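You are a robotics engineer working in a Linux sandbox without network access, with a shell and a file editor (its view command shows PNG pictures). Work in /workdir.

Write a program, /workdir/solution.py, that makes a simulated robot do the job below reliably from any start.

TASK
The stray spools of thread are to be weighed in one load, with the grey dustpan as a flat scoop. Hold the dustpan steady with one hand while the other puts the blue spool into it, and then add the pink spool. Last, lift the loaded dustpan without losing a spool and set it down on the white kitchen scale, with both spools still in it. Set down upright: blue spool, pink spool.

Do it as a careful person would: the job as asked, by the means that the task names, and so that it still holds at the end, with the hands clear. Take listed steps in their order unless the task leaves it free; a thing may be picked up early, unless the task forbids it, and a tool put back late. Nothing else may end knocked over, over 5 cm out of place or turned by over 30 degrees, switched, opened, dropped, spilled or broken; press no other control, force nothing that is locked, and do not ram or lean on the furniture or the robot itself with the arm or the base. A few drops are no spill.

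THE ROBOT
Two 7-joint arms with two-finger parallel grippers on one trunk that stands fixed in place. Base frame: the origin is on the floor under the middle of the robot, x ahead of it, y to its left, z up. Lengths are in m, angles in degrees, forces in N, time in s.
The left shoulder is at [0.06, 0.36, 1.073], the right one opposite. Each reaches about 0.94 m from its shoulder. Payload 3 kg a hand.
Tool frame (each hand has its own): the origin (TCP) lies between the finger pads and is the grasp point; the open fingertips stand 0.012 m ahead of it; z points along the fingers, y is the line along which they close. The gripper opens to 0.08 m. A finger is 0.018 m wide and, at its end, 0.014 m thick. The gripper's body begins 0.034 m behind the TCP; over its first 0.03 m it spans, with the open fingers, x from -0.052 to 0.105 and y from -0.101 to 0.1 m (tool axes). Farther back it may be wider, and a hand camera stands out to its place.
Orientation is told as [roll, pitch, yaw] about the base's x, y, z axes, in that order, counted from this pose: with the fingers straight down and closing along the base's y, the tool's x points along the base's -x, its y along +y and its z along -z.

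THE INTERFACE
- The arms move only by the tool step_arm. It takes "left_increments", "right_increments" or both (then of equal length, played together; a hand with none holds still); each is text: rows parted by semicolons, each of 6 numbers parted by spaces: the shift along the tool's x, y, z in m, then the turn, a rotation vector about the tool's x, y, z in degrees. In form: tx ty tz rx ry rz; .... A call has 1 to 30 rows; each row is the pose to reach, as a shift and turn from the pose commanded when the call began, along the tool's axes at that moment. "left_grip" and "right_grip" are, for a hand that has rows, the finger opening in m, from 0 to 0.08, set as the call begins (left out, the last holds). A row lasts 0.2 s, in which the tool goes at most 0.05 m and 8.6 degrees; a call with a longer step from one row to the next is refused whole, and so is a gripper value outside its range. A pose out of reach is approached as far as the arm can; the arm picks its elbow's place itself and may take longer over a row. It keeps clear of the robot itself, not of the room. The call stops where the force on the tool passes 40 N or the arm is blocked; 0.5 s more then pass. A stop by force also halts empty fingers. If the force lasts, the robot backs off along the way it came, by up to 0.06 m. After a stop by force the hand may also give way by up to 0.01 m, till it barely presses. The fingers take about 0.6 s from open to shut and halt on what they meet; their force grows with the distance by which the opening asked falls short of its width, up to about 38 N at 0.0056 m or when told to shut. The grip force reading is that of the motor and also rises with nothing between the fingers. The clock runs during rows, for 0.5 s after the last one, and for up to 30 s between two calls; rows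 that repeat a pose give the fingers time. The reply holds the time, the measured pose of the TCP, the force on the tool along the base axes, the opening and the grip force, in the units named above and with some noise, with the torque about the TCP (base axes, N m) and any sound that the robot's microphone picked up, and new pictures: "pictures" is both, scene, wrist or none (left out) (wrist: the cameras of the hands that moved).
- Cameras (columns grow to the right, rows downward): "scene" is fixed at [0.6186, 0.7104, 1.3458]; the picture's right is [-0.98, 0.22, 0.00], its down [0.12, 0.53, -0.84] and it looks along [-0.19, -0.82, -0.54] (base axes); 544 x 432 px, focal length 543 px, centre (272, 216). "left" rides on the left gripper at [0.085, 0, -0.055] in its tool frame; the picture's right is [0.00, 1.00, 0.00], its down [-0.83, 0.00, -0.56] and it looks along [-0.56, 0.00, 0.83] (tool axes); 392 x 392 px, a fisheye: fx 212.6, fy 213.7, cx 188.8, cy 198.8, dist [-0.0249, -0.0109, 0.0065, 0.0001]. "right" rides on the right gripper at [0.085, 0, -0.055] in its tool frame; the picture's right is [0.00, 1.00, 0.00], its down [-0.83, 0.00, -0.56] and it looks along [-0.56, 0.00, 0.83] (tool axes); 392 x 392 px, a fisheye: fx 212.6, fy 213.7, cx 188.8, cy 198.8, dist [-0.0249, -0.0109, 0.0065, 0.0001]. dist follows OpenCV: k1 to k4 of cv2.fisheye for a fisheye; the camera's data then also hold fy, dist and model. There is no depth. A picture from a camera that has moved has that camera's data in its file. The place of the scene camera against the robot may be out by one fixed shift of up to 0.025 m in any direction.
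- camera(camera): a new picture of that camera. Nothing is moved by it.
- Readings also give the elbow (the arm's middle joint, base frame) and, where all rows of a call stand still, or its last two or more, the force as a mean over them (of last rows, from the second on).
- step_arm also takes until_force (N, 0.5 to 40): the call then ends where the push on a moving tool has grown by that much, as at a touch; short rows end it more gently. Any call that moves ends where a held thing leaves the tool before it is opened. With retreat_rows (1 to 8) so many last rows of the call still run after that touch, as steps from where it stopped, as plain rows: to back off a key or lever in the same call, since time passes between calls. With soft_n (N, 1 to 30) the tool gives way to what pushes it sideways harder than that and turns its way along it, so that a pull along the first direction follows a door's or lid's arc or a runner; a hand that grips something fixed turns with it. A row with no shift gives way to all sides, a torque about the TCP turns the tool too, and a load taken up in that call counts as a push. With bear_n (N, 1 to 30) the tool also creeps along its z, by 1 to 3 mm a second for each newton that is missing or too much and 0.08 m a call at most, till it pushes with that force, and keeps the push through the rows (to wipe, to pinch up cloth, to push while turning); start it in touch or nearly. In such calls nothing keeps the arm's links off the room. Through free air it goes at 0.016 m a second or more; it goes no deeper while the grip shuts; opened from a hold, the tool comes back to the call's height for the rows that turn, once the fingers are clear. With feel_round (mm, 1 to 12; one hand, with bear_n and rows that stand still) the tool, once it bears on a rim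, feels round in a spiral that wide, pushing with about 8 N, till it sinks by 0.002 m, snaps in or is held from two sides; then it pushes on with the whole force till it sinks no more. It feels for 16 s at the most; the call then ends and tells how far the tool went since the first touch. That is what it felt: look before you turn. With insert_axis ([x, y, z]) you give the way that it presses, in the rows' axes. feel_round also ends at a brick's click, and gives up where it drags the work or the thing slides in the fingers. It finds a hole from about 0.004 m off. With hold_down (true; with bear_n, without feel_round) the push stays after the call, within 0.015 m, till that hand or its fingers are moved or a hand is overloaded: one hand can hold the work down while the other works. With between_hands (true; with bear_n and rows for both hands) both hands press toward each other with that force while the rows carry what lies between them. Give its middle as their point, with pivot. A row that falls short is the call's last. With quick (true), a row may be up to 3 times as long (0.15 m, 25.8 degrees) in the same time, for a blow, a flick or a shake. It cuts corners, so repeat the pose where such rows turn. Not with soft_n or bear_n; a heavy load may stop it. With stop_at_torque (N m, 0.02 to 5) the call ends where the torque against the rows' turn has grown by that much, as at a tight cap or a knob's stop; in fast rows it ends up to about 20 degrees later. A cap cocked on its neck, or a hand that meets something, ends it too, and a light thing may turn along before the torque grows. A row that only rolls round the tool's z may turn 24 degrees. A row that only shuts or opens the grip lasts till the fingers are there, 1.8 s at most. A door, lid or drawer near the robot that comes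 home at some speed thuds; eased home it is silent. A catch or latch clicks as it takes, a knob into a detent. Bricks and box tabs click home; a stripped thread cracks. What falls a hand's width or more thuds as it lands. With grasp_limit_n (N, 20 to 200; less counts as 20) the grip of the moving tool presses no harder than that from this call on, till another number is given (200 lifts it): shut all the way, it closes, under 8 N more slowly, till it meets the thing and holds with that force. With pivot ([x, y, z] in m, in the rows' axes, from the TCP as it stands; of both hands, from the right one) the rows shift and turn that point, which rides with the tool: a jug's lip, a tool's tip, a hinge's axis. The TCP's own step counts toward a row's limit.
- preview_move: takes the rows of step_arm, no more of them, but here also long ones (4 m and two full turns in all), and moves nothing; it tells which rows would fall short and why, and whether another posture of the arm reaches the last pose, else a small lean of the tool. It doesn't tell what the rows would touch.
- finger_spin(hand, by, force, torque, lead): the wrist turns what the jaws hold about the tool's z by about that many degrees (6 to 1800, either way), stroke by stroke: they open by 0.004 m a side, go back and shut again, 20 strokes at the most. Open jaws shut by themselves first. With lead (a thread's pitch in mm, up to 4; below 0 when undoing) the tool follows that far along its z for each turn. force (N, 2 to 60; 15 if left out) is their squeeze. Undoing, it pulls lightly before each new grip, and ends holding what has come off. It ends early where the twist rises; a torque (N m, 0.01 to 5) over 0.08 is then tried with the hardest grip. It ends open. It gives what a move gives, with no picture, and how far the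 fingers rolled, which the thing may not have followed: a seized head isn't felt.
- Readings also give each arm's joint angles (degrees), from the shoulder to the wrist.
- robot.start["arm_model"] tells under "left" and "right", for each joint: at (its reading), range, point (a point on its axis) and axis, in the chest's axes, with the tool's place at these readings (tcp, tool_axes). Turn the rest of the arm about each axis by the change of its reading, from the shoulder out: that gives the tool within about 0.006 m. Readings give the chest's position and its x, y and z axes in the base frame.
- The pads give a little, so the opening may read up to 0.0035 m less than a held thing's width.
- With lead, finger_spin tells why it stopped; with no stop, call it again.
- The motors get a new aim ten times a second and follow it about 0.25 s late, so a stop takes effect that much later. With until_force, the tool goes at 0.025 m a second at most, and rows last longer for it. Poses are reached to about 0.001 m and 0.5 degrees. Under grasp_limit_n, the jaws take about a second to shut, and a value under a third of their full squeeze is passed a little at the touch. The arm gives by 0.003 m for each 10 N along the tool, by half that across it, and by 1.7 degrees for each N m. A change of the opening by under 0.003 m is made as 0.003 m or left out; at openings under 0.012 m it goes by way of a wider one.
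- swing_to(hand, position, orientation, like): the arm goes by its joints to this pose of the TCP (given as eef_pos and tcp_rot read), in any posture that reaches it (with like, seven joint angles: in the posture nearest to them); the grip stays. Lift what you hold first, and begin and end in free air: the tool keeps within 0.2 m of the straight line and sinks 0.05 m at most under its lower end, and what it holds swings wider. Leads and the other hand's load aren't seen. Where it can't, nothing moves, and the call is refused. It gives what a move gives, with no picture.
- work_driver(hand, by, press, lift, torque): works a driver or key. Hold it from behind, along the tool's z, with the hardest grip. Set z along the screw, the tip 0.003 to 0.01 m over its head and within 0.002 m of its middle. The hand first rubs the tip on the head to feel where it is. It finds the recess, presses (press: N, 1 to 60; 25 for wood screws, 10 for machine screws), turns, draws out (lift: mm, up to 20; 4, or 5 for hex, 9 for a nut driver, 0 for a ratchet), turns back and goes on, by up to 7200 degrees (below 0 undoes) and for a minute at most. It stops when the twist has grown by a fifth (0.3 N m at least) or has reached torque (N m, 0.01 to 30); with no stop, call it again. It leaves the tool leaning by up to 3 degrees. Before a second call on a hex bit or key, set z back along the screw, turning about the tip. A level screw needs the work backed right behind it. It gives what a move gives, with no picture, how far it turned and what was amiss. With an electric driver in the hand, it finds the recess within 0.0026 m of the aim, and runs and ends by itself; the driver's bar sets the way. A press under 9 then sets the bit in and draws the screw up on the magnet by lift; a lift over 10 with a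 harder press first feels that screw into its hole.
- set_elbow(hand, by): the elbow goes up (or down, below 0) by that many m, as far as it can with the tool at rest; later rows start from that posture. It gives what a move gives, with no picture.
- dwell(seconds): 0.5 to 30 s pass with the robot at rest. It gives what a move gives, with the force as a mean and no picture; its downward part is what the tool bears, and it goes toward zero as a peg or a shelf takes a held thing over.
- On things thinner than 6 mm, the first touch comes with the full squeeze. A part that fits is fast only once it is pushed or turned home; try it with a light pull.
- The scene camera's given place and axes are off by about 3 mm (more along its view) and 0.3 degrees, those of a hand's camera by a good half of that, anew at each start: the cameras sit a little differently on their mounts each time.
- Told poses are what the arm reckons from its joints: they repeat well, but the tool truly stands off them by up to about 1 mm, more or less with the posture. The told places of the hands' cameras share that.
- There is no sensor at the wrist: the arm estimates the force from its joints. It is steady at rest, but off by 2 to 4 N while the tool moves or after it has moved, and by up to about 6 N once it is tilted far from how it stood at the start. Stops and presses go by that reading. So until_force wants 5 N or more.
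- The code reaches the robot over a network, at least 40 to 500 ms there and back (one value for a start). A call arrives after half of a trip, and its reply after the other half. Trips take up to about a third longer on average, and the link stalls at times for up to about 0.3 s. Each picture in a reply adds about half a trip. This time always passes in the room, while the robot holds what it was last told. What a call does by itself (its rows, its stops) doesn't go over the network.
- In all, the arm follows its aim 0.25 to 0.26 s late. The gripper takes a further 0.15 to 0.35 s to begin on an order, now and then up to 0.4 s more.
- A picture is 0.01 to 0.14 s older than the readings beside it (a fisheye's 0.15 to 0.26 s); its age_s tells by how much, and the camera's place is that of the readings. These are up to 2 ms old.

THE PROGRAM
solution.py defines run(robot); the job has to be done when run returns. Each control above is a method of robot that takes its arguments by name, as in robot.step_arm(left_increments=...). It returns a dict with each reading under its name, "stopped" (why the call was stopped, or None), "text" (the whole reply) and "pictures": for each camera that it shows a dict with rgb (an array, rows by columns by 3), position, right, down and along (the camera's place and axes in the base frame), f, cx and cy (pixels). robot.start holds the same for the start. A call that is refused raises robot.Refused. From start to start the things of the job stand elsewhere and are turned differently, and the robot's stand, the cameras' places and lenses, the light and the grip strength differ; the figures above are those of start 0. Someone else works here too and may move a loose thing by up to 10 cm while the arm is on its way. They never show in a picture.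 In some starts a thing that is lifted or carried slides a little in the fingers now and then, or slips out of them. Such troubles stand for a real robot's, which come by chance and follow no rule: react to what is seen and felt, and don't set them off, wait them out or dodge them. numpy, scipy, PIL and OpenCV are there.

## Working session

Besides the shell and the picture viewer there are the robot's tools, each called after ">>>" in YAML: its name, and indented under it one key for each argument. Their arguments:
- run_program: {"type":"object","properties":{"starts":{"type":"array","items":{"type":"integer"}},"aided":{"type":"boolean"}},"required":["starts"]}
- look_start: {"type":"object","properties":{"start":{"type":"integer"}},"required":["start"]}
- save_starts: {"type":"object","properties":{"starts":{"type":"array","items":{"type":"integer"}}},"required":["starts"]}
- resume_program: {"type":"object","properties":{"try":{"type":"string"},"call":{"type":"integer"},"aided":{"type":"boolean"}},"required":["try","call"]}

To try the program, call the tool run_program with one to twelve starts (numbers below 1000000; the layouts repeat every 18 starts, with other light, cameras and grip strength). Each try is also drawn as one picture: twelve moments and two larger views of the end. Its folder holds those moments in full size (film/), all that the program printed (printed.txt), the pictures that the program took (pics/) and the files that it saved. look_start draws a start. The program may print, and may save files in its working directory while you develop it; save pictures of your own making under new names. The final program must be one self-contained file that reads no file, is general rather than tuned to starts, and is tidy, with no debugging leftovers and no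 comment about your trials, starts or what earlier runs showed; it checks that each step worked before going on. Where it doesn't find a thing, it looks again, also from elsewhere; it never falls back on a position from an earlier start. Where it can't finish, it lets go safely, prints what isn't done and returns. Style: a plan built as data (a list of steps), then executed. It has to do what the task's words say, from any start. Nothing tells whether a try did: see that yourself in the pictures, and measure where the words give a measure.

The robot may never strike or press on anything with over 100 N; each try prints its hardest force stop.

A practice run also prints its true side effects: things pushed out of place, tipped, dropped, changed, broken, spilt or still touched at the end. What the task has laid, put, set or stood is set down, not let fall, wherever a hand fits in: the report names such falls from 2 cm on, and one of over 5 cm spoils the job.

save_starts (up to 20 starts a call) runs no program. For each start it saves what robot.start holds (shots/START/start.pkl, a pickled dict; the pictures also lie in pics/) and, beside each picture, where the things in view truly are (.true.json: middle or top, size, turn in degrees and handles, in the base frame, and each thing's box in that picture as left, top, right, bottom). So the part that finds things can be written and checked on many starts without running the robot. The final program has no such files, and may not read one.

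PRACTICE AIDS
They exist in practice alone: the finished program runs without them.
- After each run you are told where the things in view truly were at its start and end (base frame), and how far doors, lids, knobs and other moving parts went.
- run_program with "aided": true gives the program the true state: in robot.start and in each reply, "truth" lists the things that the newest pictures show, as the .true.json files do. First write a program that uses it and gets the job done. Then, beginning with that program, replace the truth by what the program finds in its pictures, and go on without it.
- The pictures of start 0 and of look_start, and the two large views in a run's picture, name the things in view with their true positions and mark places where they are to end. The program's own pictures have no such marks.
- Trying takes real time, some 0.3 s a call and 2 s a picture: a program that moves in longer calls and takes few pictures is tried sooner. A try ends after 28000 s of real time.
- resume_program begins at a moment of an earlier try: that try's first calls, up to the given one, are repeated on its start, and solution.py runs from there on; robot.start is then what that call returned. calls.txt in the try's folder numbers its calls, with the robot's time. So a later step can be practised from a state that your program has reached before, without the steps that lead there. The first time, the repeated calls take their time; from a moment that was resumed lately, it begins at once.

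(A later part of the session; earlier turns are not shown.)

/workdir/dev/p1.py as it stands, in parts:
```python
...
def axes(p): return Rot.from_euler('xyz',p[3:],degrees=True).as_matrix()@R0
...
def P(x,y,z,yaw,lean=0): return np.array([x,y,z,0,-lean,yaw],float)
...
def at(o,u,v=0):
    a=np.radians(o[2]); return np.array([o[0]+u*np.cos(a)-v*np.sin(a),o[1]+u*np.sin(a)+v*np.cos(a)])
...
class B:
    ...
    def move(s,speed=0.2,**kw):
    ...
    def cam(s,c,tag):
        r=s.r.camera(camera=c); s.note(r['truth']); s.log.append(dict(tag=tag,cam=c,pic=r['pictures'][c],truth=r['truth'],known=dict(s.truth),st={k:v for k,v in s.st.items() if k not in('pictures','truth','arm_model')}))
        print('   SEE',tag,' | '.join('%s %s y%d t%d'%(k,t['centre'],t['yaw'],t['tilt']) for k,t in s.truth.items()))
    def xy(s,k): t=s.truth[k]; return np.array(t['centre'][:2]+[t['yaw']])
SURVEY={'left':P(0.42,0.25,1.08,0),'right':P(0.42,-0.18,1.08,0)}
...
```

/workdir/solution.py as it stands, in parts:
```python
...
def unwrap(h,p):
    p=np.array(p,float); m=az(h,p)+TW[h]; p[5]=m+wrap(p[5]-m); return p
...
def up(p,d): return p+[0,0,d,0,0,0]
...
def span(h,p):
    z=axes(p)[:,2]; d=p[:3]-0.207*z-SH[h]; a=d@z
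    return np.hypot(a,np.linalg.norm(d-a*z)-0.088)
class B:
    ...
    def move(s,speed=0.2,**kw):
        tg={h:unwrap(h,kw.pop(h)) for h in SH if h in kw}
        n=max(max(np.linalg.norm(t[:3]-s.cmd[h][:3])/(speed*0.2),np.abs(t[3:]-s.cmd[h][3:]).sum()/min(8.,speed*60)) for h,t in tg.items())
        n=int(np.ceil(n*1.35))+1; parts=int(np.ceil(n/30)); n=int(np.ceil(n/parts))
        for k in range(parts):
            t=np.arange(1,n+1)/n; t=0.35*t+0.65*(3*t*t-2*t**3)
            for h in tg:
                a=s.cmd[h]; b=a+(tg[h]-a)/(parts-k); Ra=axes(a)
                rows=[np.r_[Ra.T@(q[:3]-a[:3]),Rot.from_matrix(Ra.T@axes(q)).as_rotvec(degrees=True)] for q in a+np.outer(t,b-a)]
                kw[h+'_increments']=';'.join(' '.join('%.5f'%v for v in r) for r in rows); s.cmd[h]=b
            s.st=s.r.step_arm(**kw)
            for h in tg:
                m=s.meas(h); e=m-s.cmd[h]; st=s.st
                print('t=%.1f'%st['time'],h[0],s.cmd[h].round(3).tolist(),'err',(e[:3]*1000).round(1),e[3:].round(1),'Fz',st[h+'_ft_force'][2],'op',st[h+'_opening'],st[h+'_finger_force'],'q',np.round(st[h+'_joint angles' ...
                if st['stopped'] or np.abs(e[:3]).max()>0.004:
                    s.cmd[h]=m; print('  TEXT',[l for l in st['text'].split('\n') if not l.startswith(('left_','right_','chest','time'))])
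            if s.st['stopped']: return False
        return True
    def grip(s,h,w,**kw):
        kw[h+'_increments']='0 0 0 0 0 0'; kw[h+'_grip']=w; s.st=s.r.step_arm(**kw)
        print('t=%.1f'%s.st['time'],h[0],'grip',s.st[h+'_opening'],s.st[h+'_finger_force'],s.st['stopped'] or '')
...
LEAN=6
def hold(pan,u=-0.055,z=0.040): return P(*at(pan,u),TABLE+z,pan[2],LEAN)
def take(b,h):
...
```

```bash
cd /workdir; cut -c1-190 $(ls -d runs/* | tail -1)/printed.txt | head -62
```

```text
t=2.2 l [0.42, 0.25, 1.08, 0.0, 0.0, 0.0] err [-0.1  0.6 -0.2] [ 0.  -0.1 -0. ] Fz 1.5 op 0.0802 0.0 q [11, -31, 6, 148, 3, 63, 14] 
t=2.2 r [0.42, -0.18, 1.08, 0.0, 0.0, 0.0] err [0.2 0.1 0.1] [ 0.  -0.1  0. ] Fz -1.0 op 0.0802 0.1 q [16, -26, 10, 144, 5, 62, 22] 
   SEE survey pan [0.48, 0.258, 0.772] y-90 t0 | scale [0.745, -0.22, 0.749] y-90 t0 | blue [0.468, -0.03, 0.761] y57 t0 | pink [0.49, -0.223, 0.761] y-109 t0
   SEE survey pan [0.48, 0.258, 0.772] y-90 t0 | scale [0.745, -0.22, 0.749] y-90 t0 | blue [0.468, -0.03, 0.761] y57 t0 | pink [0.49, -0.223, 0.761] y-109 t0
t=6.6 l [0.48, 0.268, 0.98, 0.0, -6.0, -90.0] err [0.3 0.1 0.4] [0.  0.2 0.1] Fz 1.4 op 0.0802 0.1 q [26, -14, -15, 148, 3, 44, -81] 
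   SEE pan_hover pan [0.48, 0.258, 0.772] y-90 t0 | scale [0.745, -0.22, 0.749] y-90 t0 | blue [0.468, -0.03, 0.761] y57 t0 | pink [0.49, -0.223, 0.761] y-109 t0
t=8.7 l [0.48, 0.325, 0.84, 0.0, -6.0, -90.0] err [-0.3  0.3 -0.2] [0.  0.  0.1] Fz 3.3 op 0.0502 0.0 q [24, 8, -18, 152, 22, 22, -105] 
   SEE pan_near pan [0.468, 0.349, 0.772] y-91 t0 | scale [0.745, -0.22, 0.749] y-90 t0 | blue [0.468, -0.03, 0.761] y57 t0 | pink [0.49, -0.223, 0.761] y-109 t0
t=10.4 l [0.469, 0.416, 0.815, 0.0, -6.0, -91.0] err [ 0.3 -0.1 -0.2] [ 0.  -0.1 -0.1] Fz 3.0 op 0.0502 0.1 q [13, 12, -18, 151, 29, 21, -123] 
t=12.6 l [0.469, 0.416, 0.78, 0.0, -6.0, -91.0] err [ 0.4  0.3 -0.1] [0. 0. 0.] Fz 1.7 op 0.0502 0.0 q [11, 19, -14, 149, 39, 17, -131] 
t=14.5 l [0.469, 0.401, 0.78, 0.0, -6.0, -91.0] err [0.3 0.7 0. ] [ 0.  0. -0.] Fz 1.3 op 0.0502 0.0 q [12, 18, -14, 149, 39, 16, -130] 
t=16.2 l grip 0.022 23.1 
   SEE pan_held pan [0.468, 0.346, 0.772] y-91 t0 | scale [0.745, -0.22, 0.749] y-90 t0 | blue [0.468, -0.03, 0.761] y57 t0 | pink [0.49, -0.223, 0.761] y-109 t0
t=20.3 r [0.468, -0.03, 0.9, 0.0, 0.0, 89.0] err [-0.2 -0.3  0.1] [ 0.1  0.2 -0.2] Fz 0.6 op 0.06 0.0 q [26, 12, 13, 132, -4, 37, -47] 
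   SEE blue_hover pan [0.468, 0.346, 0.772] y-91 t0 | scale [0.745, -0.22, 0.749] y-90 t0 | blue [0.468, -0.03, 0.761] y57 t0 | pink [0.49, -0.223, 0.761] y-109 t0
t=21.8 r [0.468, -0.03, 0.815, 0.0, 0.0, 89.0] err [ 0.2  0.1 -0.1] [ 0.1  0.2 -0.3] Fz 1.2 op 0.06 0.1 q [28, 23, 10, 132, -10, 26, -43] 
   SEE blue_near pan [0.468, 0.346, 0.772] y-91 t0 | scale [0.745, -0.22, 0.749] y-90 t0 | blue [0.468, -0.03, 0.761] y57 t0 | pink [0.49, -0.223, 0.761] y-109 t0
t=22.9 r [0.468, -0.03, 0.81, 0.0, 0.0, 89.0] err [0.1 0.2 0.3] [ 0.   0.1 -0.3] Fz 0.7 op 0.06 0.1 q [28, 24, 10, 132, -10, 25, -43] 
t=25.5 r [0.468, -0.03, 0.764, 0.0, 0.0, 89.0] err [0.  0.4 0.1] [ 0.1  0.2 -0.2] Fz 0.7 op 0.06 0.1 q [29, 31, 8, 130, -12, 20, -41] 
   SEE blue_around pan [0.468, 0.346, 0.772] y-91 t0 | scale [0.745, -0.22, 0.749] y-90 t0 | blue [0.468, -0.03, 0.761] y57 t0 | pink [0.49, -0.223, 0.761] y-109 t0
t=27.2 r grip 0.0167 23.0 
   SEE blue_held pan [0.468, 0.346, 0.772] y-91 t0 | scale [0.745, -0.22, 0.749] y-90 t0 | blue [0.468, -0.03, 0.762] y57 t0 | pink [0.49, -0.223, 0.761] y-109 t0
t=29.5 r [0.468, -0.03, 0.819, 0.0, 0.0, 89.0] err [-0.1  0.2  0.6] [0.  0.1 0.1] Fz 0.9 op 0.0167 22.9 q [27, 22, 11, 132, -10, 26, -43] 
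   SEE blue_up pan [0.468, 0.346, 0.772] y-91 t0 | scale [0.745, -0.22, 0.749] y-90 t0 | blue [0.468, -0.03, 0.817] y57 t0 | pink [0.49, -0.223, 0.761] y-109 t0
t=33.2 r [0.512, 0.285, 0.819, 0.0, 0.0, 89.0] err [ -8.8 -60.8  -0.2] [-0.1 -0.2  0.1] Fz 0.3 op 0.0167 22.8 q [45, 51, 11, 79, -11, 50, -31] 
  TEXT ['right hand out of reach, approached as far as the arm can: row 15 (row 15: the arm would meet the other arm; short by 0.014 m and 0.0 degrees)', "right joints allow a turn about the
   SEE blue_over pan [0.468, 0.346, 0.772] y-91 t0 | scale [0.745, -0.22, 0.749] y-90 t0 | blue [0.503, 0.224, 0.816] y57 t0 | pink [0.49, -0.223, 0.761] y-109 t0
t=34.3 r [0.512, 0.285, 0.768, 0.0, 0.0, 89.0] err [ -8.5 -60.2  50. ] [ 0.  -0.2  0.1] Fz 1.0 op 0.0167 23.1 q [45, 52, 11, 79, -11, 51, -31] 
  TEXT ['right hand out of reach, approached as far as the arm can: row 2 (row 2: the arm would meet the other arm; short by 0.004 m and 0.0 degrees)', "right joints allow a turn about the t
t=35.5 r grip 0.0547 0.0 
   SEE blue_set pan [0.468, 0.346, 0.772] y-91 t0 | scale [0.745, -0.22, 0.749] y-90 t0 | blue [0.464, 0.255, 0.758] y23 t90 | pink [0.49, -0.223, 0.761] y-109 t0
t=37.2 r [0.503, 0.225, 0.879, 0.0, -0.2, 89.1] err [  0.2  -0.3 -24.4] [0. 0. 0.] Fz -1.2 op 0.0547 0.2 q [44, 48, 11, 79, -10, 53, -31] 
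  TEXT ['right hand out of reach, approached as far as the arm can: row 5 (row 5: the arm would meet the other arm; short by 0.011 m and 0.0 degrees)', "right joints allow a turn about the t
t=38.4 r [0.466, 0.246, 0.91, 0.0, 0.0, 89.0] err [ 37.4 -21.3 -55.9] [ 0.  -0.2  0.1] Fz -1.1 op 0.0798 0.1 q [44, 48, 11, 79, -10, 53, -31] 
  TEXT ['right hand out of reach, approached as far as the arm can: row 1 (row 1: the arm would meet the other arm; short by 0.013 m and 0.0 degrees)', "right joints allow a turn about the t
   SEE blue_check pan [0.468, 0.346, 0.772] y-91 t0 | scale [0.745, -0.22, 0.749] y-90 t0 | blue [0.465, 0.255, 0.758] y23 t90 | pink [0.49, -0.223, 0.761] y-109 t0
t=42.5 r [0.49, -0.223, 0.9, 0.0, 0.0, 89.0] err [-0.9  0.4  1.9] [ 0.   0.  -0.2] Fz 2.0 op 0.0597 0.0 q [11, 1, 6, 147, 0, 33, -71] 
   SEE pink_hover pan [0.468, 0.346, 0.772] y-91 t0 | scale [0.745, -0.22, 0.749] y-90 t0 | blue [0.465, 0.255, 0.758] y23 t90 | pink [0.49, -0.223, 0.761] y-109 t0
t=44.0 r [0.49, -0.223, 0.815, 0.0, 0.0, 89.0] err [-0.4  0.3  1.6] [ 0.   0.  -0.2] Fz 1.4 op 0.0597 0.1 q [12, 14, 5, 146, -4, 19, -68] 
   SEE pink_near pan [0.468, 0.346, 0.772] y-91 t0 | scale [0.745, -0.22, 0.749] y-90 t0 | blue [0.465, 0.255, 0.758] y23 t90 | pink [0.49, -0.223, 0.761] y-109 t0
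t=45.1 r [0.49, -0.223, 0.81, 0.0, 0.0, 89.0] err [-0.7  0.   1.7] [ 0.   0.  -0.2] Fz 1.6 op 0.0597 0.0 q [12, 15, 5, 146, -4, 19, -68] 
t=47.7 r [0.49, -0.223, 0.764, 0.0, 0.0, 89.0] err [-0.7 -0.4  1.5] [ 0.   0.  -0.2] Fz -0.9 op 0.0597 0.1 q [15, 23, 2, 144, -4, 12, -68] 
   SEE pink_around pan [0.468, 0.346, 0.772] y-91 t0 | scale [0.745, -0.22, 0.749] y-90 t0 | blue [0.465, 0.255, 0.758] y23 t90 | pink [0.49, -0.223, 0.761] y-109 t0
t=49.4 r grip 0.0167 22.7 
   SEE pink_held pan [0.468, 0.346, 0.772] y-91 t0 | scale [0.745, -0.22, 0.749] y-90 t0 | blue [0.466, 0.255, 0.758] y23 t90 | pink [0.489, -0.223, 0.762] y-109 t0
t=51.7 r [0.49, -0.223, 0.819, 0.0, 0.0, 89.0] err [-1.  -0.1  1.7] [ 0.   0.  -0.2] Fz -1.3 op 0.0167 23.3 q [14, 14, 4, 147, -2, 20, -69] 
   SEE pink_up pan [0.468, 0.346, 0.772] y-91 t0 | scale [0.745, -0.22, 0.749] y-90 t0 | blue [0.466, 0.255, 0.758] y23 t90 | pink [0.489, -0.223, 0.817] y-109 t0
t=57.2 r [0.422, 0.287, 0.819, 0.0, 0.0, 89.0] err [  9.7 -80.9  -0.6] [ 0.   0.1 -0.2] Fz 0.9 op 0.0167 23.2 q [49, 42, 9, 96, -9, 42, -27] 
  TEXT ['right hand out of reach, approached as far as the arm can: row 24 (row 24: the arm would meet the other arm; short by 0.011 m and 0.0 degrees)', "right joints allow a turn about the
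   SEE pink_over pan [0.468, 0.346, 0.772] y-91 t0 | scale [0.745, -0.22, 0.749] y-90 t0 | blue [0.467, 0.256, 0.758] y22 t90 | pink [0.432, 0.206, 0.815] y-109 t0
t=58.3 r [0.422, 0.287, 0.768, 0.0, 0.0, 89.0] err [ 10.7 -80.2  50.2] [ 0.   0.  -0.2] Fz 0.3 op 0.0167 23.2 q [49, 42, 9, 96, -9, 43, -27] 
  TEXT ['right hand out of reach, approached as far as the arm can: row 2 (row 2: the arm would meet the other arm; short by 0.003 m and 0.0 degrees)', "right joints allow a turn about the t
t=59.7 r grip 0.0547 0.0 
   SEE pink_set pan [0.468, 0.346, 0.772] y-91 t0 | scale [0.745, -0.22, 0.749] y-90 t0 | blue [0.468, 0.256, 0.758] y22 t90 | pink [0.406, 0.153, 0.754] y15 t90
t=60.8 r [0.433, 0.207, 0.879, 0.0, 0.0, 88.8] err [ -0.3   0.  -55. ] [ 0.  0. -0.] Fz -0.8 op 0.0547 0.1 q [49, 41, 9, 96, -8, 43, -27] 
  TEXT ['right hand out of reach, approached as far as the arm can: row 2 (row 2: the arm would meet the other arm; short by 0.009 m and 0.0 degrees)', "right joints allow a turn about the t
t=62.0 r [0.466, 0.246, 0.91, 0.0, 0.0, 89.0] err [-33.9 -39.3 -86.3] [ 0.   0.  -0.2] Fz -0.7 op 0.0798 0.1 q [49, 41, 9, 96, -8, 43, -27] 
  TEXT ['right hand out of reach, approached as far as the arm can: row 1 (row 1: the arm would meet the other arm; short by 0.014 m and 0.0 degrees)', "right joints allow a turn about the t
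   SEE pink_check pan [0.468, 0.346, 0.772] y-91 t0 | scale [0.745, -0.22, 0.749] y-90 t0 | blue [0.468, 0.256, 0.758] y22 t90 | pink [0.358, 0.14, 0.754] y-165 t90
t=66.5 r [0.665, -0.22, 1.0, 0.0, 0.0, 0.0] err [0.8 1.  1.7] [-0.1  0.1  0.3] Fz 1.1 op 0.0798 0.2 q [25, 17, -13, 107, 4, 57, 10] 
   SEE scale pan [0.468, 0.346, 0.772] y-91 t0 | scale [0.745, -0.22, 0.749] y-90 t0 | blue [0.469, 0.257, 0.758] y22 t90 | pink [0.358, 0.14, 0.754] y-165 t90
t=69.7 r [0.4, -0.36, 1.02, 0.0, 0.0, 35.0] err [1.  1.  1.7] [0.  0.  0.2] Fz -0.5 op 0.0798 0.1 q [19, -36, -19, 159, -13, 56, -24] 
```

```bash
cd /workdir
sed '/^def job/,$d' dev/p1.py > dev/p1lib.py
cat > dev/e4.py <<'EOF'
def prev(b,h,poses):
    a=b.cmd[h]; Ra=axes(a)
    rows=[np.r_[Ra.T@(q[:3]-a[:3]),Rot.from_matrix(Ra.T@axes(q)).as_rotvec(degrees=True)] for q in poses]
    return b.r.preview_move(**{h+'_increments':';'.join(' '.join('%.5f'%v for v in r) for r in rows)})
def run(robot):
    import re
    b=B(robot); pan=b.xy('pan'); b.move(**SURVEY); first=True
    for ul,ll in ((-0.13,6),(-0.13,15)):
        b.move(left=P(*at(pan,ul),TABLE+0.12,pan[2],ll)); b.cam('left','x'); pan=b.xy('pan'); b.move(left=P(*at(pan,ul),TABLE+0.12,pan[2],ll))
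        b.move(speed=0.04,until_force=10,left=P(*at(pan,ul),TABLE+0.048,pan[2],ll))
        b.move(right=P(*at(pan,0.22),TABLE+0.12,pan[2]+180))
        for lr in (0,10):
          for dy in (0,-30,30):
            out=[]
            for v,z in ((0.05,0.03),(-0.05,0.03),(0.05,0.09),(-0.05,0.09)):
                us=np.arange(0.18,-0.011,-0.01)
                r=prev(b,'right',[P(*at(pan,u,v),TABLE+z,pan[2]+180+dy,lr) for u in us])
                if first: print({k:v for k,v in r.items()}); first=False
                m=re.search(r'rows? (\d+)',r['text']); out.append(round(us[int(m.group(1))-1],2) if m and 'meet' in r['text'] else r['text'][:30])
            print('left',ul,ll,'right lean',lr,'dyaw',dy,'first blocked u',out)
EOF
cat dev/p1lib.py dev/e4.py > solution.py
```

```text
(no output)
```

>>> run_program:
  starts: [3,6]
  aided: true

```text
start 3: the program ran to its end; ended at 35 s after 59 calls; force stops 0; side effects: none; picture: runs/007_start3/film.png
truly, at the start (base frame, m): dustpan middle [0.48, 0.258, 0.772], turned -90.0 degrees; thread spool middle [0.471, -0.249, 0.761], turned 109.0 degrees; dustpan top [0.48, 0.22, 0.745], turned -90.0 degrees; thread spool middle [0.383, -0.092, 0.761], turned -165.0 degrees; kitchen scale pan top [0.763, -0.22, 0.758], turned -90.0 degrees; kitchen scale tare button middle [0.663, -0.285, 0.759], slid to -0.0 (shut 0.0, open 0.002); flat poly bag middle [0.822, 0.081, 0.742], its own corners [[0.636, 0.204, 0.744], [0.645, -0.055, 0.747], [1.018, -0.043, 0.74], [1.009, 0.217, 0.741]], 100% lying open; kitchen scale middle [0.745, -0.22, 0.749], turned -90.0 degrees; lint roller middle [0.721, 0.473, 0.763], turned -69.0 degrees; sticky roll middle [0.801, 0.503, 0.763], turned to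 -0.0 degrees (shut 0.0, open 360.0)
truly, at the end (base frame, m): dustpan middle [0.48, 0.258, 0.772], turned -90.0 degrees; thread spool middle [0.471, -0.249, 0.761], turned 109.0 degrees; dustpan top [0.48, 0.22, 0.745], turned -90.0 degrees; thread spool middle [0.383, -0.092, 0.761], turned -165.0 degrees; kitchen scale pan top [0.763, -0.22, 0.758], turned -90.0 degrees; lint roller middle [0.721, 0.473, 0.763], turned -69.0 degrees; sticky roll middle [0.801, 0.503, 0.763], turned to -0.0 degrees (shut 0.0, open 360.0); flat poly bag middle [0.822, 0.081, 0.742], its own corners [[0.636, 0.204, 0.744], [0.645, -0.055, 0.747], [1.018, -0.043, 0.74], [1.009, 0.217, 0.741]], 100% lying open; light blue shirt middle [0.499, 0.431, 0.422], its own corners [[0.609, 0.465, 0.421], [0.613, 0.412, 0.421], [0.588, 0.51, 0.422], [0.598, 0.365, 0.423]], 29% lying open; kitchen scale tare button middle [0.663, -0.285, 0.759], slid to -0.0 (shut 0.0, open 0.002); kitchen scale middle [0.745, -0.22, 0.749], turned -90.0 degrees; dark green shirt middle [0.509, 0.096, 0.422], its own corners [[0.614, 0.143, 0.421], [0.624, 0.091, 0.421], [0.588, 0.185, 0.422], [0.616, 0.042, 0.423]], 30% lying open
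truly, parts that move: kitchen scale tare button slides from 0 (shut) to 2 (open) mm: -0 at the start, -0 to -0 on the way, -0 at the end; sticky roll turns from 0 (shut) to 360 (open) degrees: -0 at the start, -0 to -0 on the way, -0 at the end
0.18, 0.42], [0.408, -0.036, 0.42]], 'top_z': 0.427, 'own_corners': [[0.614, 0.143, 0.421], [0.624, 0.091, 0.421], [0.588, 0.185, 0.422], [0.616, 0.042, 0.423]], 'lies_open': 0.3}], 'pictures': {}}
left -0.13 6 right lean 0 dyaw 0 first blocked u [np.float64(0.02), np.float64(0.05), np.float64(0.03), np.float64(0.05)]
left -0.13 6 right lean 0 dyaw -30 first blocked u [np.float64(0.03), np.float64(0.05), np.float64(0.03), np.float64(0.05)]
left -0.13 6 right lean 0 dyaw 30 first blocked u [np.float64(0.02), np.float64(0.05), np.float64(0.02), np.float64(0.05)]
left -0.13 6 right lean 10 dyaw 0 first blocked u ['every row is in reach', np.float64(0.01), np.float64(-0.0), np.float64(0.02)]
left -0.13 6 right lean 10 dyaw -30 first blocked u [np.float64(-0.0), np.float64(0.01), np.float64(0.01), np.float64(0.03)]
left -0.13 6 right lean 10 dyaw 30 first blocked u ['every row is in reach', np.float64(0.02), 'every row is in reach', np.float64(0.03)]
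t=23.2 l [0.48, 0.388, 0.86, 0.0, -15.0, -90.0] err [-0.3  0.7  0. ] [ 0.1  0.  -0.1] Fz -1.2 op 0.0801 0.0 q [11, 5, -17, 150, 32, 32, -124] 
   SEE x pan [0.48, 0.258, 0.772] y-90 t0 | scale [0.745, -0.22, 0.749] y-90 t0 | blue [0.471, -0.249, 0.761] y109 t0 | pink [0.383, -0.092, 0.761] y-165 t0
t=24.5 l [0.48, 0.388, 0.86, 0.0, -15.0, -90.0] err [-0.3  0.7 -0.3] [ 0.   0.  -0.1] Fz -1.4 op 0.0801 0.0 q [11, 5, -17, 150, 32, 32, -124] 
t=28.4 l [0.48, 0.388, 0.788, 0.0, -15.0, -90.0] err [ 0.  -0.4 -0.3] [ 0.   0.  -0.1] Fz 0.7 op 0.0801 0.0 q [12, 18, -14, 146, 50, 26, -139] 
t=29.3 r [0.48, 0.038, 0.86, 0.0, 0.0, 90.0] err [0.3 0.2 0.1] [0.2 0.  0. ] Fz -1.5 op 0.0801 0.1 q [24, 25, 19, 121, -13, 37, -38] 
left -0.13 15 right lean 0 dyaw 0 first blocked u [np.float64(0.01), np.float64(-0.0), np.float64(0.01), np.float64(-0.0)]
left -0.13 15 right lean 0 dyaw -30 first blocked u [np.float64(0.01), np.float64(-0.0), np.float64(0.01), np.float64(-0.0)]
left -0.13 15 right lean 0 dyaw 30 first blocked u [np.float64(0.01), np.float64(-0.0), np.float64(0.01), np.float64(-0.0)]
left -0.13 15 right lean 10 dyaw 0 first blocked u ['every row is in reach', 'every row is in reach', 'every row is in reach', 'every row is in reach']
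left -0.13 15 right lean 10 dyaw -30 first blocked u ['every row is in reach', 'every row is in reach', np.float64(-0.01), 'every row is in reach']
left -0.13 15 right lean 10 dyaw 30 first blocked u ['every row is in reach', 'every row is in reach', 'every row is in reach', np.float64(-0.01)]

start 6: the program ran to its end; ended at 28 s after 59 calls; force stops 0; side effects: none; picture: runs/007_start6/film.png
truly, at the start (base frame, m): dustpan middle [0.38, 0.308, 0.772], turned -90.0 degrees; thread spool middle [0.414, 0.031, 0.761], turned 117.0 degrees; dustpan top [0.38, 0.27, 0.745], turned -90.0 degrees; thread spool middle [0.273, -0.053, 0.761], turned 1.0 degrees; kitchen scale pan top [0.663, -0.17, 0.758], turned -90.0 degrees; kitchen scale middle [0.645, -0.17, 0.749], turned -90.0 degrees; kitchen scale tare button middle [0.563, -0.235, 0.759], slid to -0.0 (shut 0.0, open 0.002); lint roller middle [0.621, 0.523, 0.763], turned -69.0 degrees; lot card middle [0.835, -0.13, 0.741], turned -93.0 degrees; sticky roll middle [0.701, 0.553, 0.763], turned to -0.0 degrees (shut 0.0, open 360.0); flat poly bag middle [0.722, 0.131, 0.742], its own corners [[0.536, 0.254, 0.744], [0.545, -0.005, 0.747], [0.918, 0.007, 0.74], [0.909, 0.267, 0.741]], 100% lying open; lid middle [0.965, -0.06, 0.796], turned -90.0 degrees; ink pad middle [0.925, -0.285, 0.748], turned -90.0 degrees; rubber stamp middle [0.965, -0.175, 0.779], turned -82.0 degrees; button tub middle [0.965, -0.06, 0.769], turned -90.0 degrees
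truly, at the end (base frame, m): dustpan middle [0.38, 0.308, 0.772], turned -90.0 degrees; thread spool middle [0.414, 0.031, 0.761], turned 117.0 degrees; dustpan top [0.38, 0.27, 0.745], turned -90.0 degrees; thread spool middle [0.273, -0.053, 0.761], turned 1.0 degrees; kitchen scale pan top [0.663, -0.17, 0.758], turned -90.0 degrees; lint roller middle [0.621, 0.523, 0.763], turned -69.0 degrees; sticky roll middle [0.701, 0.553, 0.763], turned to -0.0 degrees (shut 0.0, open 360.0); flat poly bag middle [0.722, 0.131, 0.742], its own corners [[0.536, 0.254, 0.744], [0.545, -0.005, 0.747], [0.918, 0.007, 0.74], [0.909, 0.267, 0.741]], 100% lying open; kitchen scale middle [0.645, -0.17, 0.749], turned -90.0 degrees; dark green shirt middle [0.409, 0.146, 0.422], its own corners [[0.514, 0.193, 0.421], [0.524, 0.141, 0.421], [0.488, 0.235, 0.422], [0.516, 0.092, 0.423]], 30% lying open
truly, parts that move: kitchen scale tare button slides from 0 (shut) to 2 (open) mm: -0 at the start, -0 to -0 on the way, -0 at the end; sticky roll turns from 0 (shut) to 360 (open) degrees: -0 at the start, -0 to -0 on the way, -0 at the end
, 0.014, 0.42]], 'top_z': 0.427, 'own_corners': [[0.514, 0.193, 0.421], [0.524, 0.141, 0.421], [0.488, 0.235, 0.422], [0.516, 0.092, 0.423]], 'lies_open': 0.3}], 'pictures': {}}
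left -0.13 6 right lean 0 dyaw 0 first blocked u [np.float64(0.05), np.float64(0.02), np.float64(0.05), np.float64(0.02)]
left -0.13 6 right lean 0 dyaw -30 first blocked u [np.float64(0.05), np.float64(0.02), np.float64(0.05), np.float64(0.02)]
left -0.13 6 right lean 0 dyaw 30 first blocked u [np.float64(0.05), np.float64(0.02), np.float64(0.05), np.float64(0.04)]
left -0.13 6 right lean 10 dyaw 0 first blocked u [np.float64(0.01), 'every row is in reach', np.float64(0.02), np.float64(-0.0)]
left -0.13 6 right lean 10 dyaw -30 first blocked u [np.float64(0.02), 'every row is in reach', np.float64(0.03), np.float64(-0.01)]
left -0.13 6 right lean 10 dyaw 30 first blocked u [np.float64(0.01), np.float64(-0.0), np.float64(0.02), np.float64(0.04)]
t=19.3 l [0.38, 0.438, 0.86, 0.0, -15.0, -90.0] err [ 0.1 -0.6  0.4] [0.  0.5 0.1] Fz -1.6 op 0.08 0.0 q [27, -11, -47, 166, 12, 27, -120] 
   SEE x pan [0.38, 0.308, 0.772] y-90 t0 | scale [0.645, -0.17, 0.749] y-90 t0 | blue [0.414, 0.031, 0.761] y117 t0 | pink [0.273, -0.053, 0.761] y1 t0
t=20.4 l [0.38, 0.438, 0.86, 0.0, -15.0, -90.0] err [ 0.  -0.5  0.3] [0.  0.4 0.1] Fz -1.7 op 0.08 0.0 q [27, -11, -47, 166, 12, 27, -120] 
t=24.1 l [0.38, 0.438, 0.788, 0.0, -15.0, -90.0] err [ 0.4 -0.4  0.6] [ 0.2 -0.1  0. ] Fz -0.1 op 0.08 0.0 q [36, 14, -45, 158, 64, 28, -160] 
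t=25.1 r [0.38, 0.088, 0.86, 0.0, 0.0, 90.0] err [-0.2 -0.2 -0.4] [0.2 0.3 0. ] Fz -0.9 op 0.08 0.1 q [36, 21, 18, 127, -12, 34, -28] 
left -0.13 15 right lean 0 dyaw 0 first blocked u [np.float64(0.02), 'every row is in reach', np.float64(0.02), 'every row is in reach']
left -0.13 15 right lean 0 dyaw -30 first blocked u [np.float64(0.02), 'every row is in reach', np.float64(0.02), 'every row is in reach']
left -0.13 15 right lean 0 dyaw 30 first blocked u [np.float64(0.02), 'every row is in reach', np.float64(0.02), 'every row is in reach']
left -0.13 15 right lean 10 dyaw 0 first blocked u ['every row is in reach', 'every row is in reach', np.float64(-0.01), 'every row is in reach']
left -0.13 15 right lean 10 dyaw -30 first blocked u ['every row is in reach', 'every row is in reach', np.float64(-0.01), 'every row is in reach']
left -0.13 15 right lean 10 dyaw 30 first blocked u ['every row is in reach', 'every row is in reach', np.float64(-0.01), 'every row is in reach']
```

```bash
cd /workdir; for d in $(ls -d runs/* | tail -2); do grep -v '^t=' $d/printed.txt | sed 's/np.float64//g' | cut -c1-700; done
```

```text
   SEE x pan [0.48, 0.258, 0.772] y-90 t0 | scale [0.745, -0.22, 0.749] y-90 t0 | blue [0.471, -0.249, 0.761] y109 t0 | pink [0.383, -0.092, 0.761] y-165 t0
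{'stopped': None, 'text': 'right hand would fall short: row 17, 18, 19, 20 (row 17: the arm would meet the other arm; short by 0.01 m and 0.0 degrees; no clear posture reaches the last pose from here; it does with the tool turned by [15.0, 0.0, 0.0] degrees about the base axes)', 'right hand would fall short': 'row 17, 18, 19, 20 (row 17: the arm would meet the other arm; short by 0.01 m and 0.0 degrees; no clear posture reaches the last pose from here; it does with the tool turned by [15.0, 0.0, 0.0] degrees about the base axes)', 'truth': [{'name': 'dustpan', 'centre': [0.48, 0.258, 0.772], 'size': [0.343, 0.245, 0.064], 'yaw': -90.0, 'tilt': 0, 'foot_top_z': [0.74, 0.804], 'handles': [[0.
left -0.13 6 right lean 0 dyaw 0 first blocked u [(0.02), (0.05), (0.03), (0.05)]
left -0.13 6 right lean 0 dyaw -30 first blocked u [(0.03), (0.05), (0.03), (0.05)]
left -0.13 6 right lean 0 dyaw 30 first blocked u [(0.02), (0.05), (0.02), (0.05)]
left -0.13 6 right lean 10 dyaw 0 first blocked u ['every row is in reach', (0.01), (-0.0), (0.02)]
left -0.13 6 right lean 10 dyaw -30 first blocked u [(-0.0), (0.01), (0.01), (0.03)]
left -0.13 6 right lean 10 dyaw 30 first blocked u ['every row is in reach', (0.02), 'every row is in reach', (0.03)]
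   SEE x pan [0.48, 0.258, 0.772] y-90 t0 | scale [0.745, -0.22, 0.749] y-90 t0 | blue [0.471, -0.249, 0.761] y109 t0 | pink [0.383, -0.092, 0.761] y-165 t0
left -0.13 15 right lean 0 dyaw 0 first blocked u [(0.01), (-0.0), (0.01), (-0.0)]
left -0.13 15 right lean 0 dyaw -30 first blocked u [(0.01), (-0.0), (0.01), (-0.0)]
left -0.13 15 right lean 0 dyaw 30 first blocked u [(0.01), (-0.0), (0.01), (-0.0)]
left -0.13 15 right lean 10 dyaw 0 first blocked u ['every row is in reach', 'every row is in reach', 'every row is in reach', 'every row is in reach']
left -0.13 15 right lean 10 dyaw -30 first blocked u ['every row is in reach', 'every row is in reach', (-0.01), 'every row is in reach']
left -0.13 15 right lean 10 dyaw 30 first blocked u ['every row is in reach', 'every row is in reach', 'every row is in reach', (-0.01)]
   SEE x pan [0.38, 0.308, 0.772] y-90 t0 | scale [0.645, -0.17, 0.749] y-90 t0 | blue [0.414, 0.031, 0.761] y117 t0 | pink [0.273, -0.053, 0.761] y1 t0
{'stopped': None, 'text': 'right hand would fall short: row 14, 15, 16, 17, 18, 19, 20 (row 14: the arm would meet the other arm; short by 0.01 m and 0.0 degrees; no clear posture reaches the last pose from here; it does with the tool turned by [30.0, 0.0, 0.0] degrees about the base axes)', 'right hand would fall short': 'row 14, 15, 16, 17, 18, 19, 20 (row 14: the arm would meet the other arm; short by 0.01 m and 0.0 degrees; no clear posture reaches the last pose from here; it does with the tool turned by [30.0, 0.0, 0.0] degrees about the base axes)', 'truth': [{'name': 'dustpan', 'centre': [0.38, 0.308, 0.772], 'size': [0.343, 0.245, 0.064], 'yaw': -90.0, 'tilt': 0, 'foot_top_z': [0.74,
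left -0.13 6 right lean 0 dyaw 0 first blocked u [(0.05), (0.02), (0.05), (0.02)]
left -0.13 6 right lean 0 dyaw -30 first blocked u [(0.05), (0.02), (0.05), (0.02)]
left -0.13 6 right lean 0 dyaw 30 first blocked u [(0.05), (0.02), (0.05), (0.04)]
left -0.13 6 right lean 10 dyaw 0 first blocked u [(0.01), 'every row is in reach', (0.02), (-0.0)]
left -0.13 6 right lean 10 dyaw -30 first blocked u [(0.02), 'every row is in reach', (0.03), (-0.01)]
left -0.13 6 right lean 10 dyaw 30 first blocked u [(0.01), (-0.0), (0.02), (0.04)]
   SEE x pan [0.38, 0.308, 0.772] y-90 t0 | scale [0.645, -0.17, 0.749] y-90 t0 | blue [0.414, 0.031, 0.761] y117 t0 | pink [0.273, -0.053, 0.761] y1 t0
left -0.13 15 right lean 0 dyaw 0 first blocked u [(0.02), 'every row is in reach', (0.02), 'every row is in reach']
left -0.13 15 right lean 0 dyaw -30 first blocked u [(0.02), 'every row is in reach', (0.02), 'every row is in reach']
left -0.13 15 right lean 0 dyaw 30 first blocked u [(0.02), 'every row is in reach', (0.02), 'every row is in reach']
left -0.13 15 right lean 10 dyaw 0 first blocked u ['every row is in reach', 'every row is in reach', (-0.01), 'every row is in reach']
left -0.13 15 right lean 10 dyaw -30 first blocked u ['every row is in reach', 'every row is in reach', (-0.01), 'every row is in reach']
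left -0.13 15 right lean 10 dyaw 30 first blocked u ['every row is in reach', 'every row is in reach', (-0.01), 'every row is in reach']
```

```bash
cd /workdir
python3 - <<'EOF'
s=open('dev/p1lib.py').read()
s=s.replace("""                if st['stopped'] or np.abs(e[:3]).max()>0.004:
                    s.cmd[h]=m;""","""                if not st['stopped'] and np.abs(e[:3]).max()<=0.004 and 'until_force' not in kw: s.cmd[h]=s.cmd[h]+0.3*e
                if st['stopped'] or np.abs(e[:3]).max()>0.004:
                    s.cmd[h]=m; bad=True;""").replace("        for k in range(parts):","        bad=False\n        for k in range(parts):").replace("if s.st['stopped']: return False","if bad: return False")
s=s[:s.index('def hold(')]
open('dev/p1lib.py','w').write(s)
EOF
cat > dev/p2.py <<'EOF'
def hold(pan,u=-0.055,z=0.040,lean=LEAN): return P(*at(pan,u),TABLE+z,pan[2],lean)
def take(b,h,far=False):
    u,z,lean=(-0.135,0.050,15) if far else (-0.067,0.040,LEAN)
    for k in range(3):
        pan=b.xy('pan')
        if k==0: b.move(**{h:hold(pan,-0.01,0.24),h+'_grip':0.08}); b.cam(h,'pan_hover'); pan=b.xy('pan')
        b.move(**{h:hold(pan,u,0.11,lean)}); b.cam(h,'pan_near')
        if np.linalg.norm(b.xy('pan')[:2]-pan[:2])>0.004: print('MOVED pan at near'); continue
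        b.move(speed=0.04,until_force=10,**{h:hold(pan,u,z,lean),h+'_grip':0.06}); b.cam(h,'pan_around')
        if np.linalg.norm(b.xy('pan')[:2]-pan[:2])>0.004: print('MOVED pan at around'); b.move(speed=0.05,**{h:hold(pan,u,0.11,lean)}); continue
        break
    if not far: b.move(speed=0.02,**{h:hold(pan,-0.052)})
    b.grip(h,0.0); b.cam(h,'pan_held')
    return pan
def drop(b,h,goal,z):
    b.move(speed=0.03,until_force=8,**{h:hold(goal,z=0.040+z)}); b.grip(h,0.05)
    b.move(speed=0.05,**{h:hold(goal,-0.067,z=0.040+z)}); b.move(speed=0.1,**{h:hold(goal,-0.067,z=0.14+z)})
def lost(b,h,what):
    if b.st[h+'_opening']>0.012 and not b.st['stopped']: return False
    print('LOST',what,b.st['stopped']); b.cam(h,'lost0'); b.st=b.r.dwell(seconds=2); b.grip(h,0.08)
    b.move(speed=0.1,**{h:up(b.cmd[h],0.13)}); b.cam(h,'lost1'); b.st=b.r.dwell(seconds=3); b.move(**{h:up(b.cmd[h],0.1)}); b.cam('left','lost2'); b.cam('right','lost2'); return True
def job(b):
    b.move(**SURVEY); b.cam('left','survey'); b.cam('right','survey')
    pan=b.xy('pan')
    if pan[2]>0:
        b.move(left=P(0.42,0.45,1.08,0))
        take(b,'right'); b.move(speed=0.04,right=up(b.cmd['right'],0.045))
        if lost(b,'right','pan'): return
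        goal=np.array([pan[0]+0.03,pan[1]+0.03,-55])
        b.move(speed=0.07,right=hold(goal,z=0.085)); b.cam('left','turned')
        if lost(b,'right','pan'): return
        drop(b,'right',goal,0)
        b.move(right=up(b.cmd['right'],0.1)); b.move(right=SURVEY['right'],right_grip=0.08); b.cam('left','survey2')
    pan=take(b,'left',True)
    for name,v in (('blue',0.045),('pink',-0.045)):
        yaw=pan[2]+180
        s=b.xy(name); b.move(right=P(s[0],s[1],TABLE+0.18,yaw),right_grip=0.08); b.cam('right',name+'_hover')
        for k in range(3):
            s=b.xy(name); b.move(right=P(s[0],s[1],TABLE+0.075,yaw),right_grip=0.06); b.cam('right',name+'_near')
            if np.linalg.norm(b.xy(name)[:2]-s[:2])>0.004: print('MOVED',name,'at near'); continue
            b.move(speed=0.04,until_force=10,right=P(s[0],s[1],TABLE+0.024,yaw)); b.cam('right',name+'_around')
            if np.linalg.norm(b.xy(name)[:2]-s[:2])>0.004: print('MOVED',name,'at around'); b.move(speed=0.05,right=up(b.cmd['right'],0.05)); continue
            break
        b.grip('right',0.0); b.cam('right',name+'_held')
        b.move(speed=0.06,right=up(b.cmd['right'],0.052)); b.cam('right',name+'_up')
        if lost(b,'right',name): return
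        ok=b.move(speed=0.12,right=P(*at(pan,0.06,v),TABLE+0.076,yaw)); b.cam('right',name+'_over')
        if lost(b,'right',name) or not ok: return
        b.move(speed=0.03,until_force=8,right=P(*at(pan,0.06,v),TABLE+0.0285,yaw)); b.cam('right',name+'_down'); b.grip('right',0.055); b.cam('right',name+'_set')
        b.move(speed=0.08,right=up(b.cmd['right'],0.06)); b.move(right=P(*at(pan,0.08,0),TABLE+0.17,yaw),right_grip=0.08); b.cam('right',name+'_check')
    sc=b.xy('scale'); b.move(right=P(sc[0]-0.08,sc[1],1.0,0)); b.cam('right','scale'); sc=b.xy('scale')
    b.move(right=P(0.40,-0.36,1.02,35))
    b.grip('left',0.045); b.move(speed=0.05,left=hold(pan,-0.07)); b.move(speed=0.02,left=hold(pan,-0.052)); b.grip('left',0.0); b.cam('left','choked')
    b.move(speed=0.03,left=up(b.cmd['left'],0.045)); b.cam('right','lifted'); b.cam('left','lifted')
    if lost(b,'left','pan'): return
    best=None; c=sc[:2]+[0.018,0]; btn=sc[:2]+[-0.082,-0.065]
    for yaw in range(-90,1,5):
        for dx in np.arange(-0.05,0.06,0.005):
            for dy in np.arange(-0.05,0.06,0.005):
                g=np.r_[at([c[0]+dx,c[1]+dy,yaw],-0.02),yaw]; a=np.radians(yaw); d=btn-g[:2]
                u=d@[np.cos(a),np.sin(a)]; v=d@[-np.sin(a),np.cos(a)]
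                cost=np.hypot(dx,dy)+0.0001*abs(yaw-pan[2])
                if best is not None and cost>best[0]: continue
                if max(abs(v)-0.1225,-0.042-u,u-0.1715)<0.022 or span('left',hold(g,z=0.058))>0.708: continue
                best=(cost,g,dx,dy)
    print('goal',best); g=best[1]
    mid=(b.cmd['left']+unwrap('left',hold(g,z=0.085)))/2
    ok=b.move(speed=0.08,left=mid); b.cam('right','mid'); b.cam('left','mid')
    if lost(b,'left','pan') or not ok: return
    ok=b.move(speed=0.08,left=hold(g,z=0.09)); b.cam('right','over'); b.cam('left','over')
    if lost(b,'left','pan') or not ok: return
    drop(b,'left',g,0.018); b.move(left=hold(g,-0.03,0.26,15),left_grip=0.08); b.cam('left','end'); b.cam('right','end')
def run(robot):
    b=B(robot)
    try: job(b)
    finally: pickle.dump(b.log,open('log.pkl','wb'))
EOF
cat dev/p1lib.py dev/p2.py > solution.py
```

```text
(no output)
```

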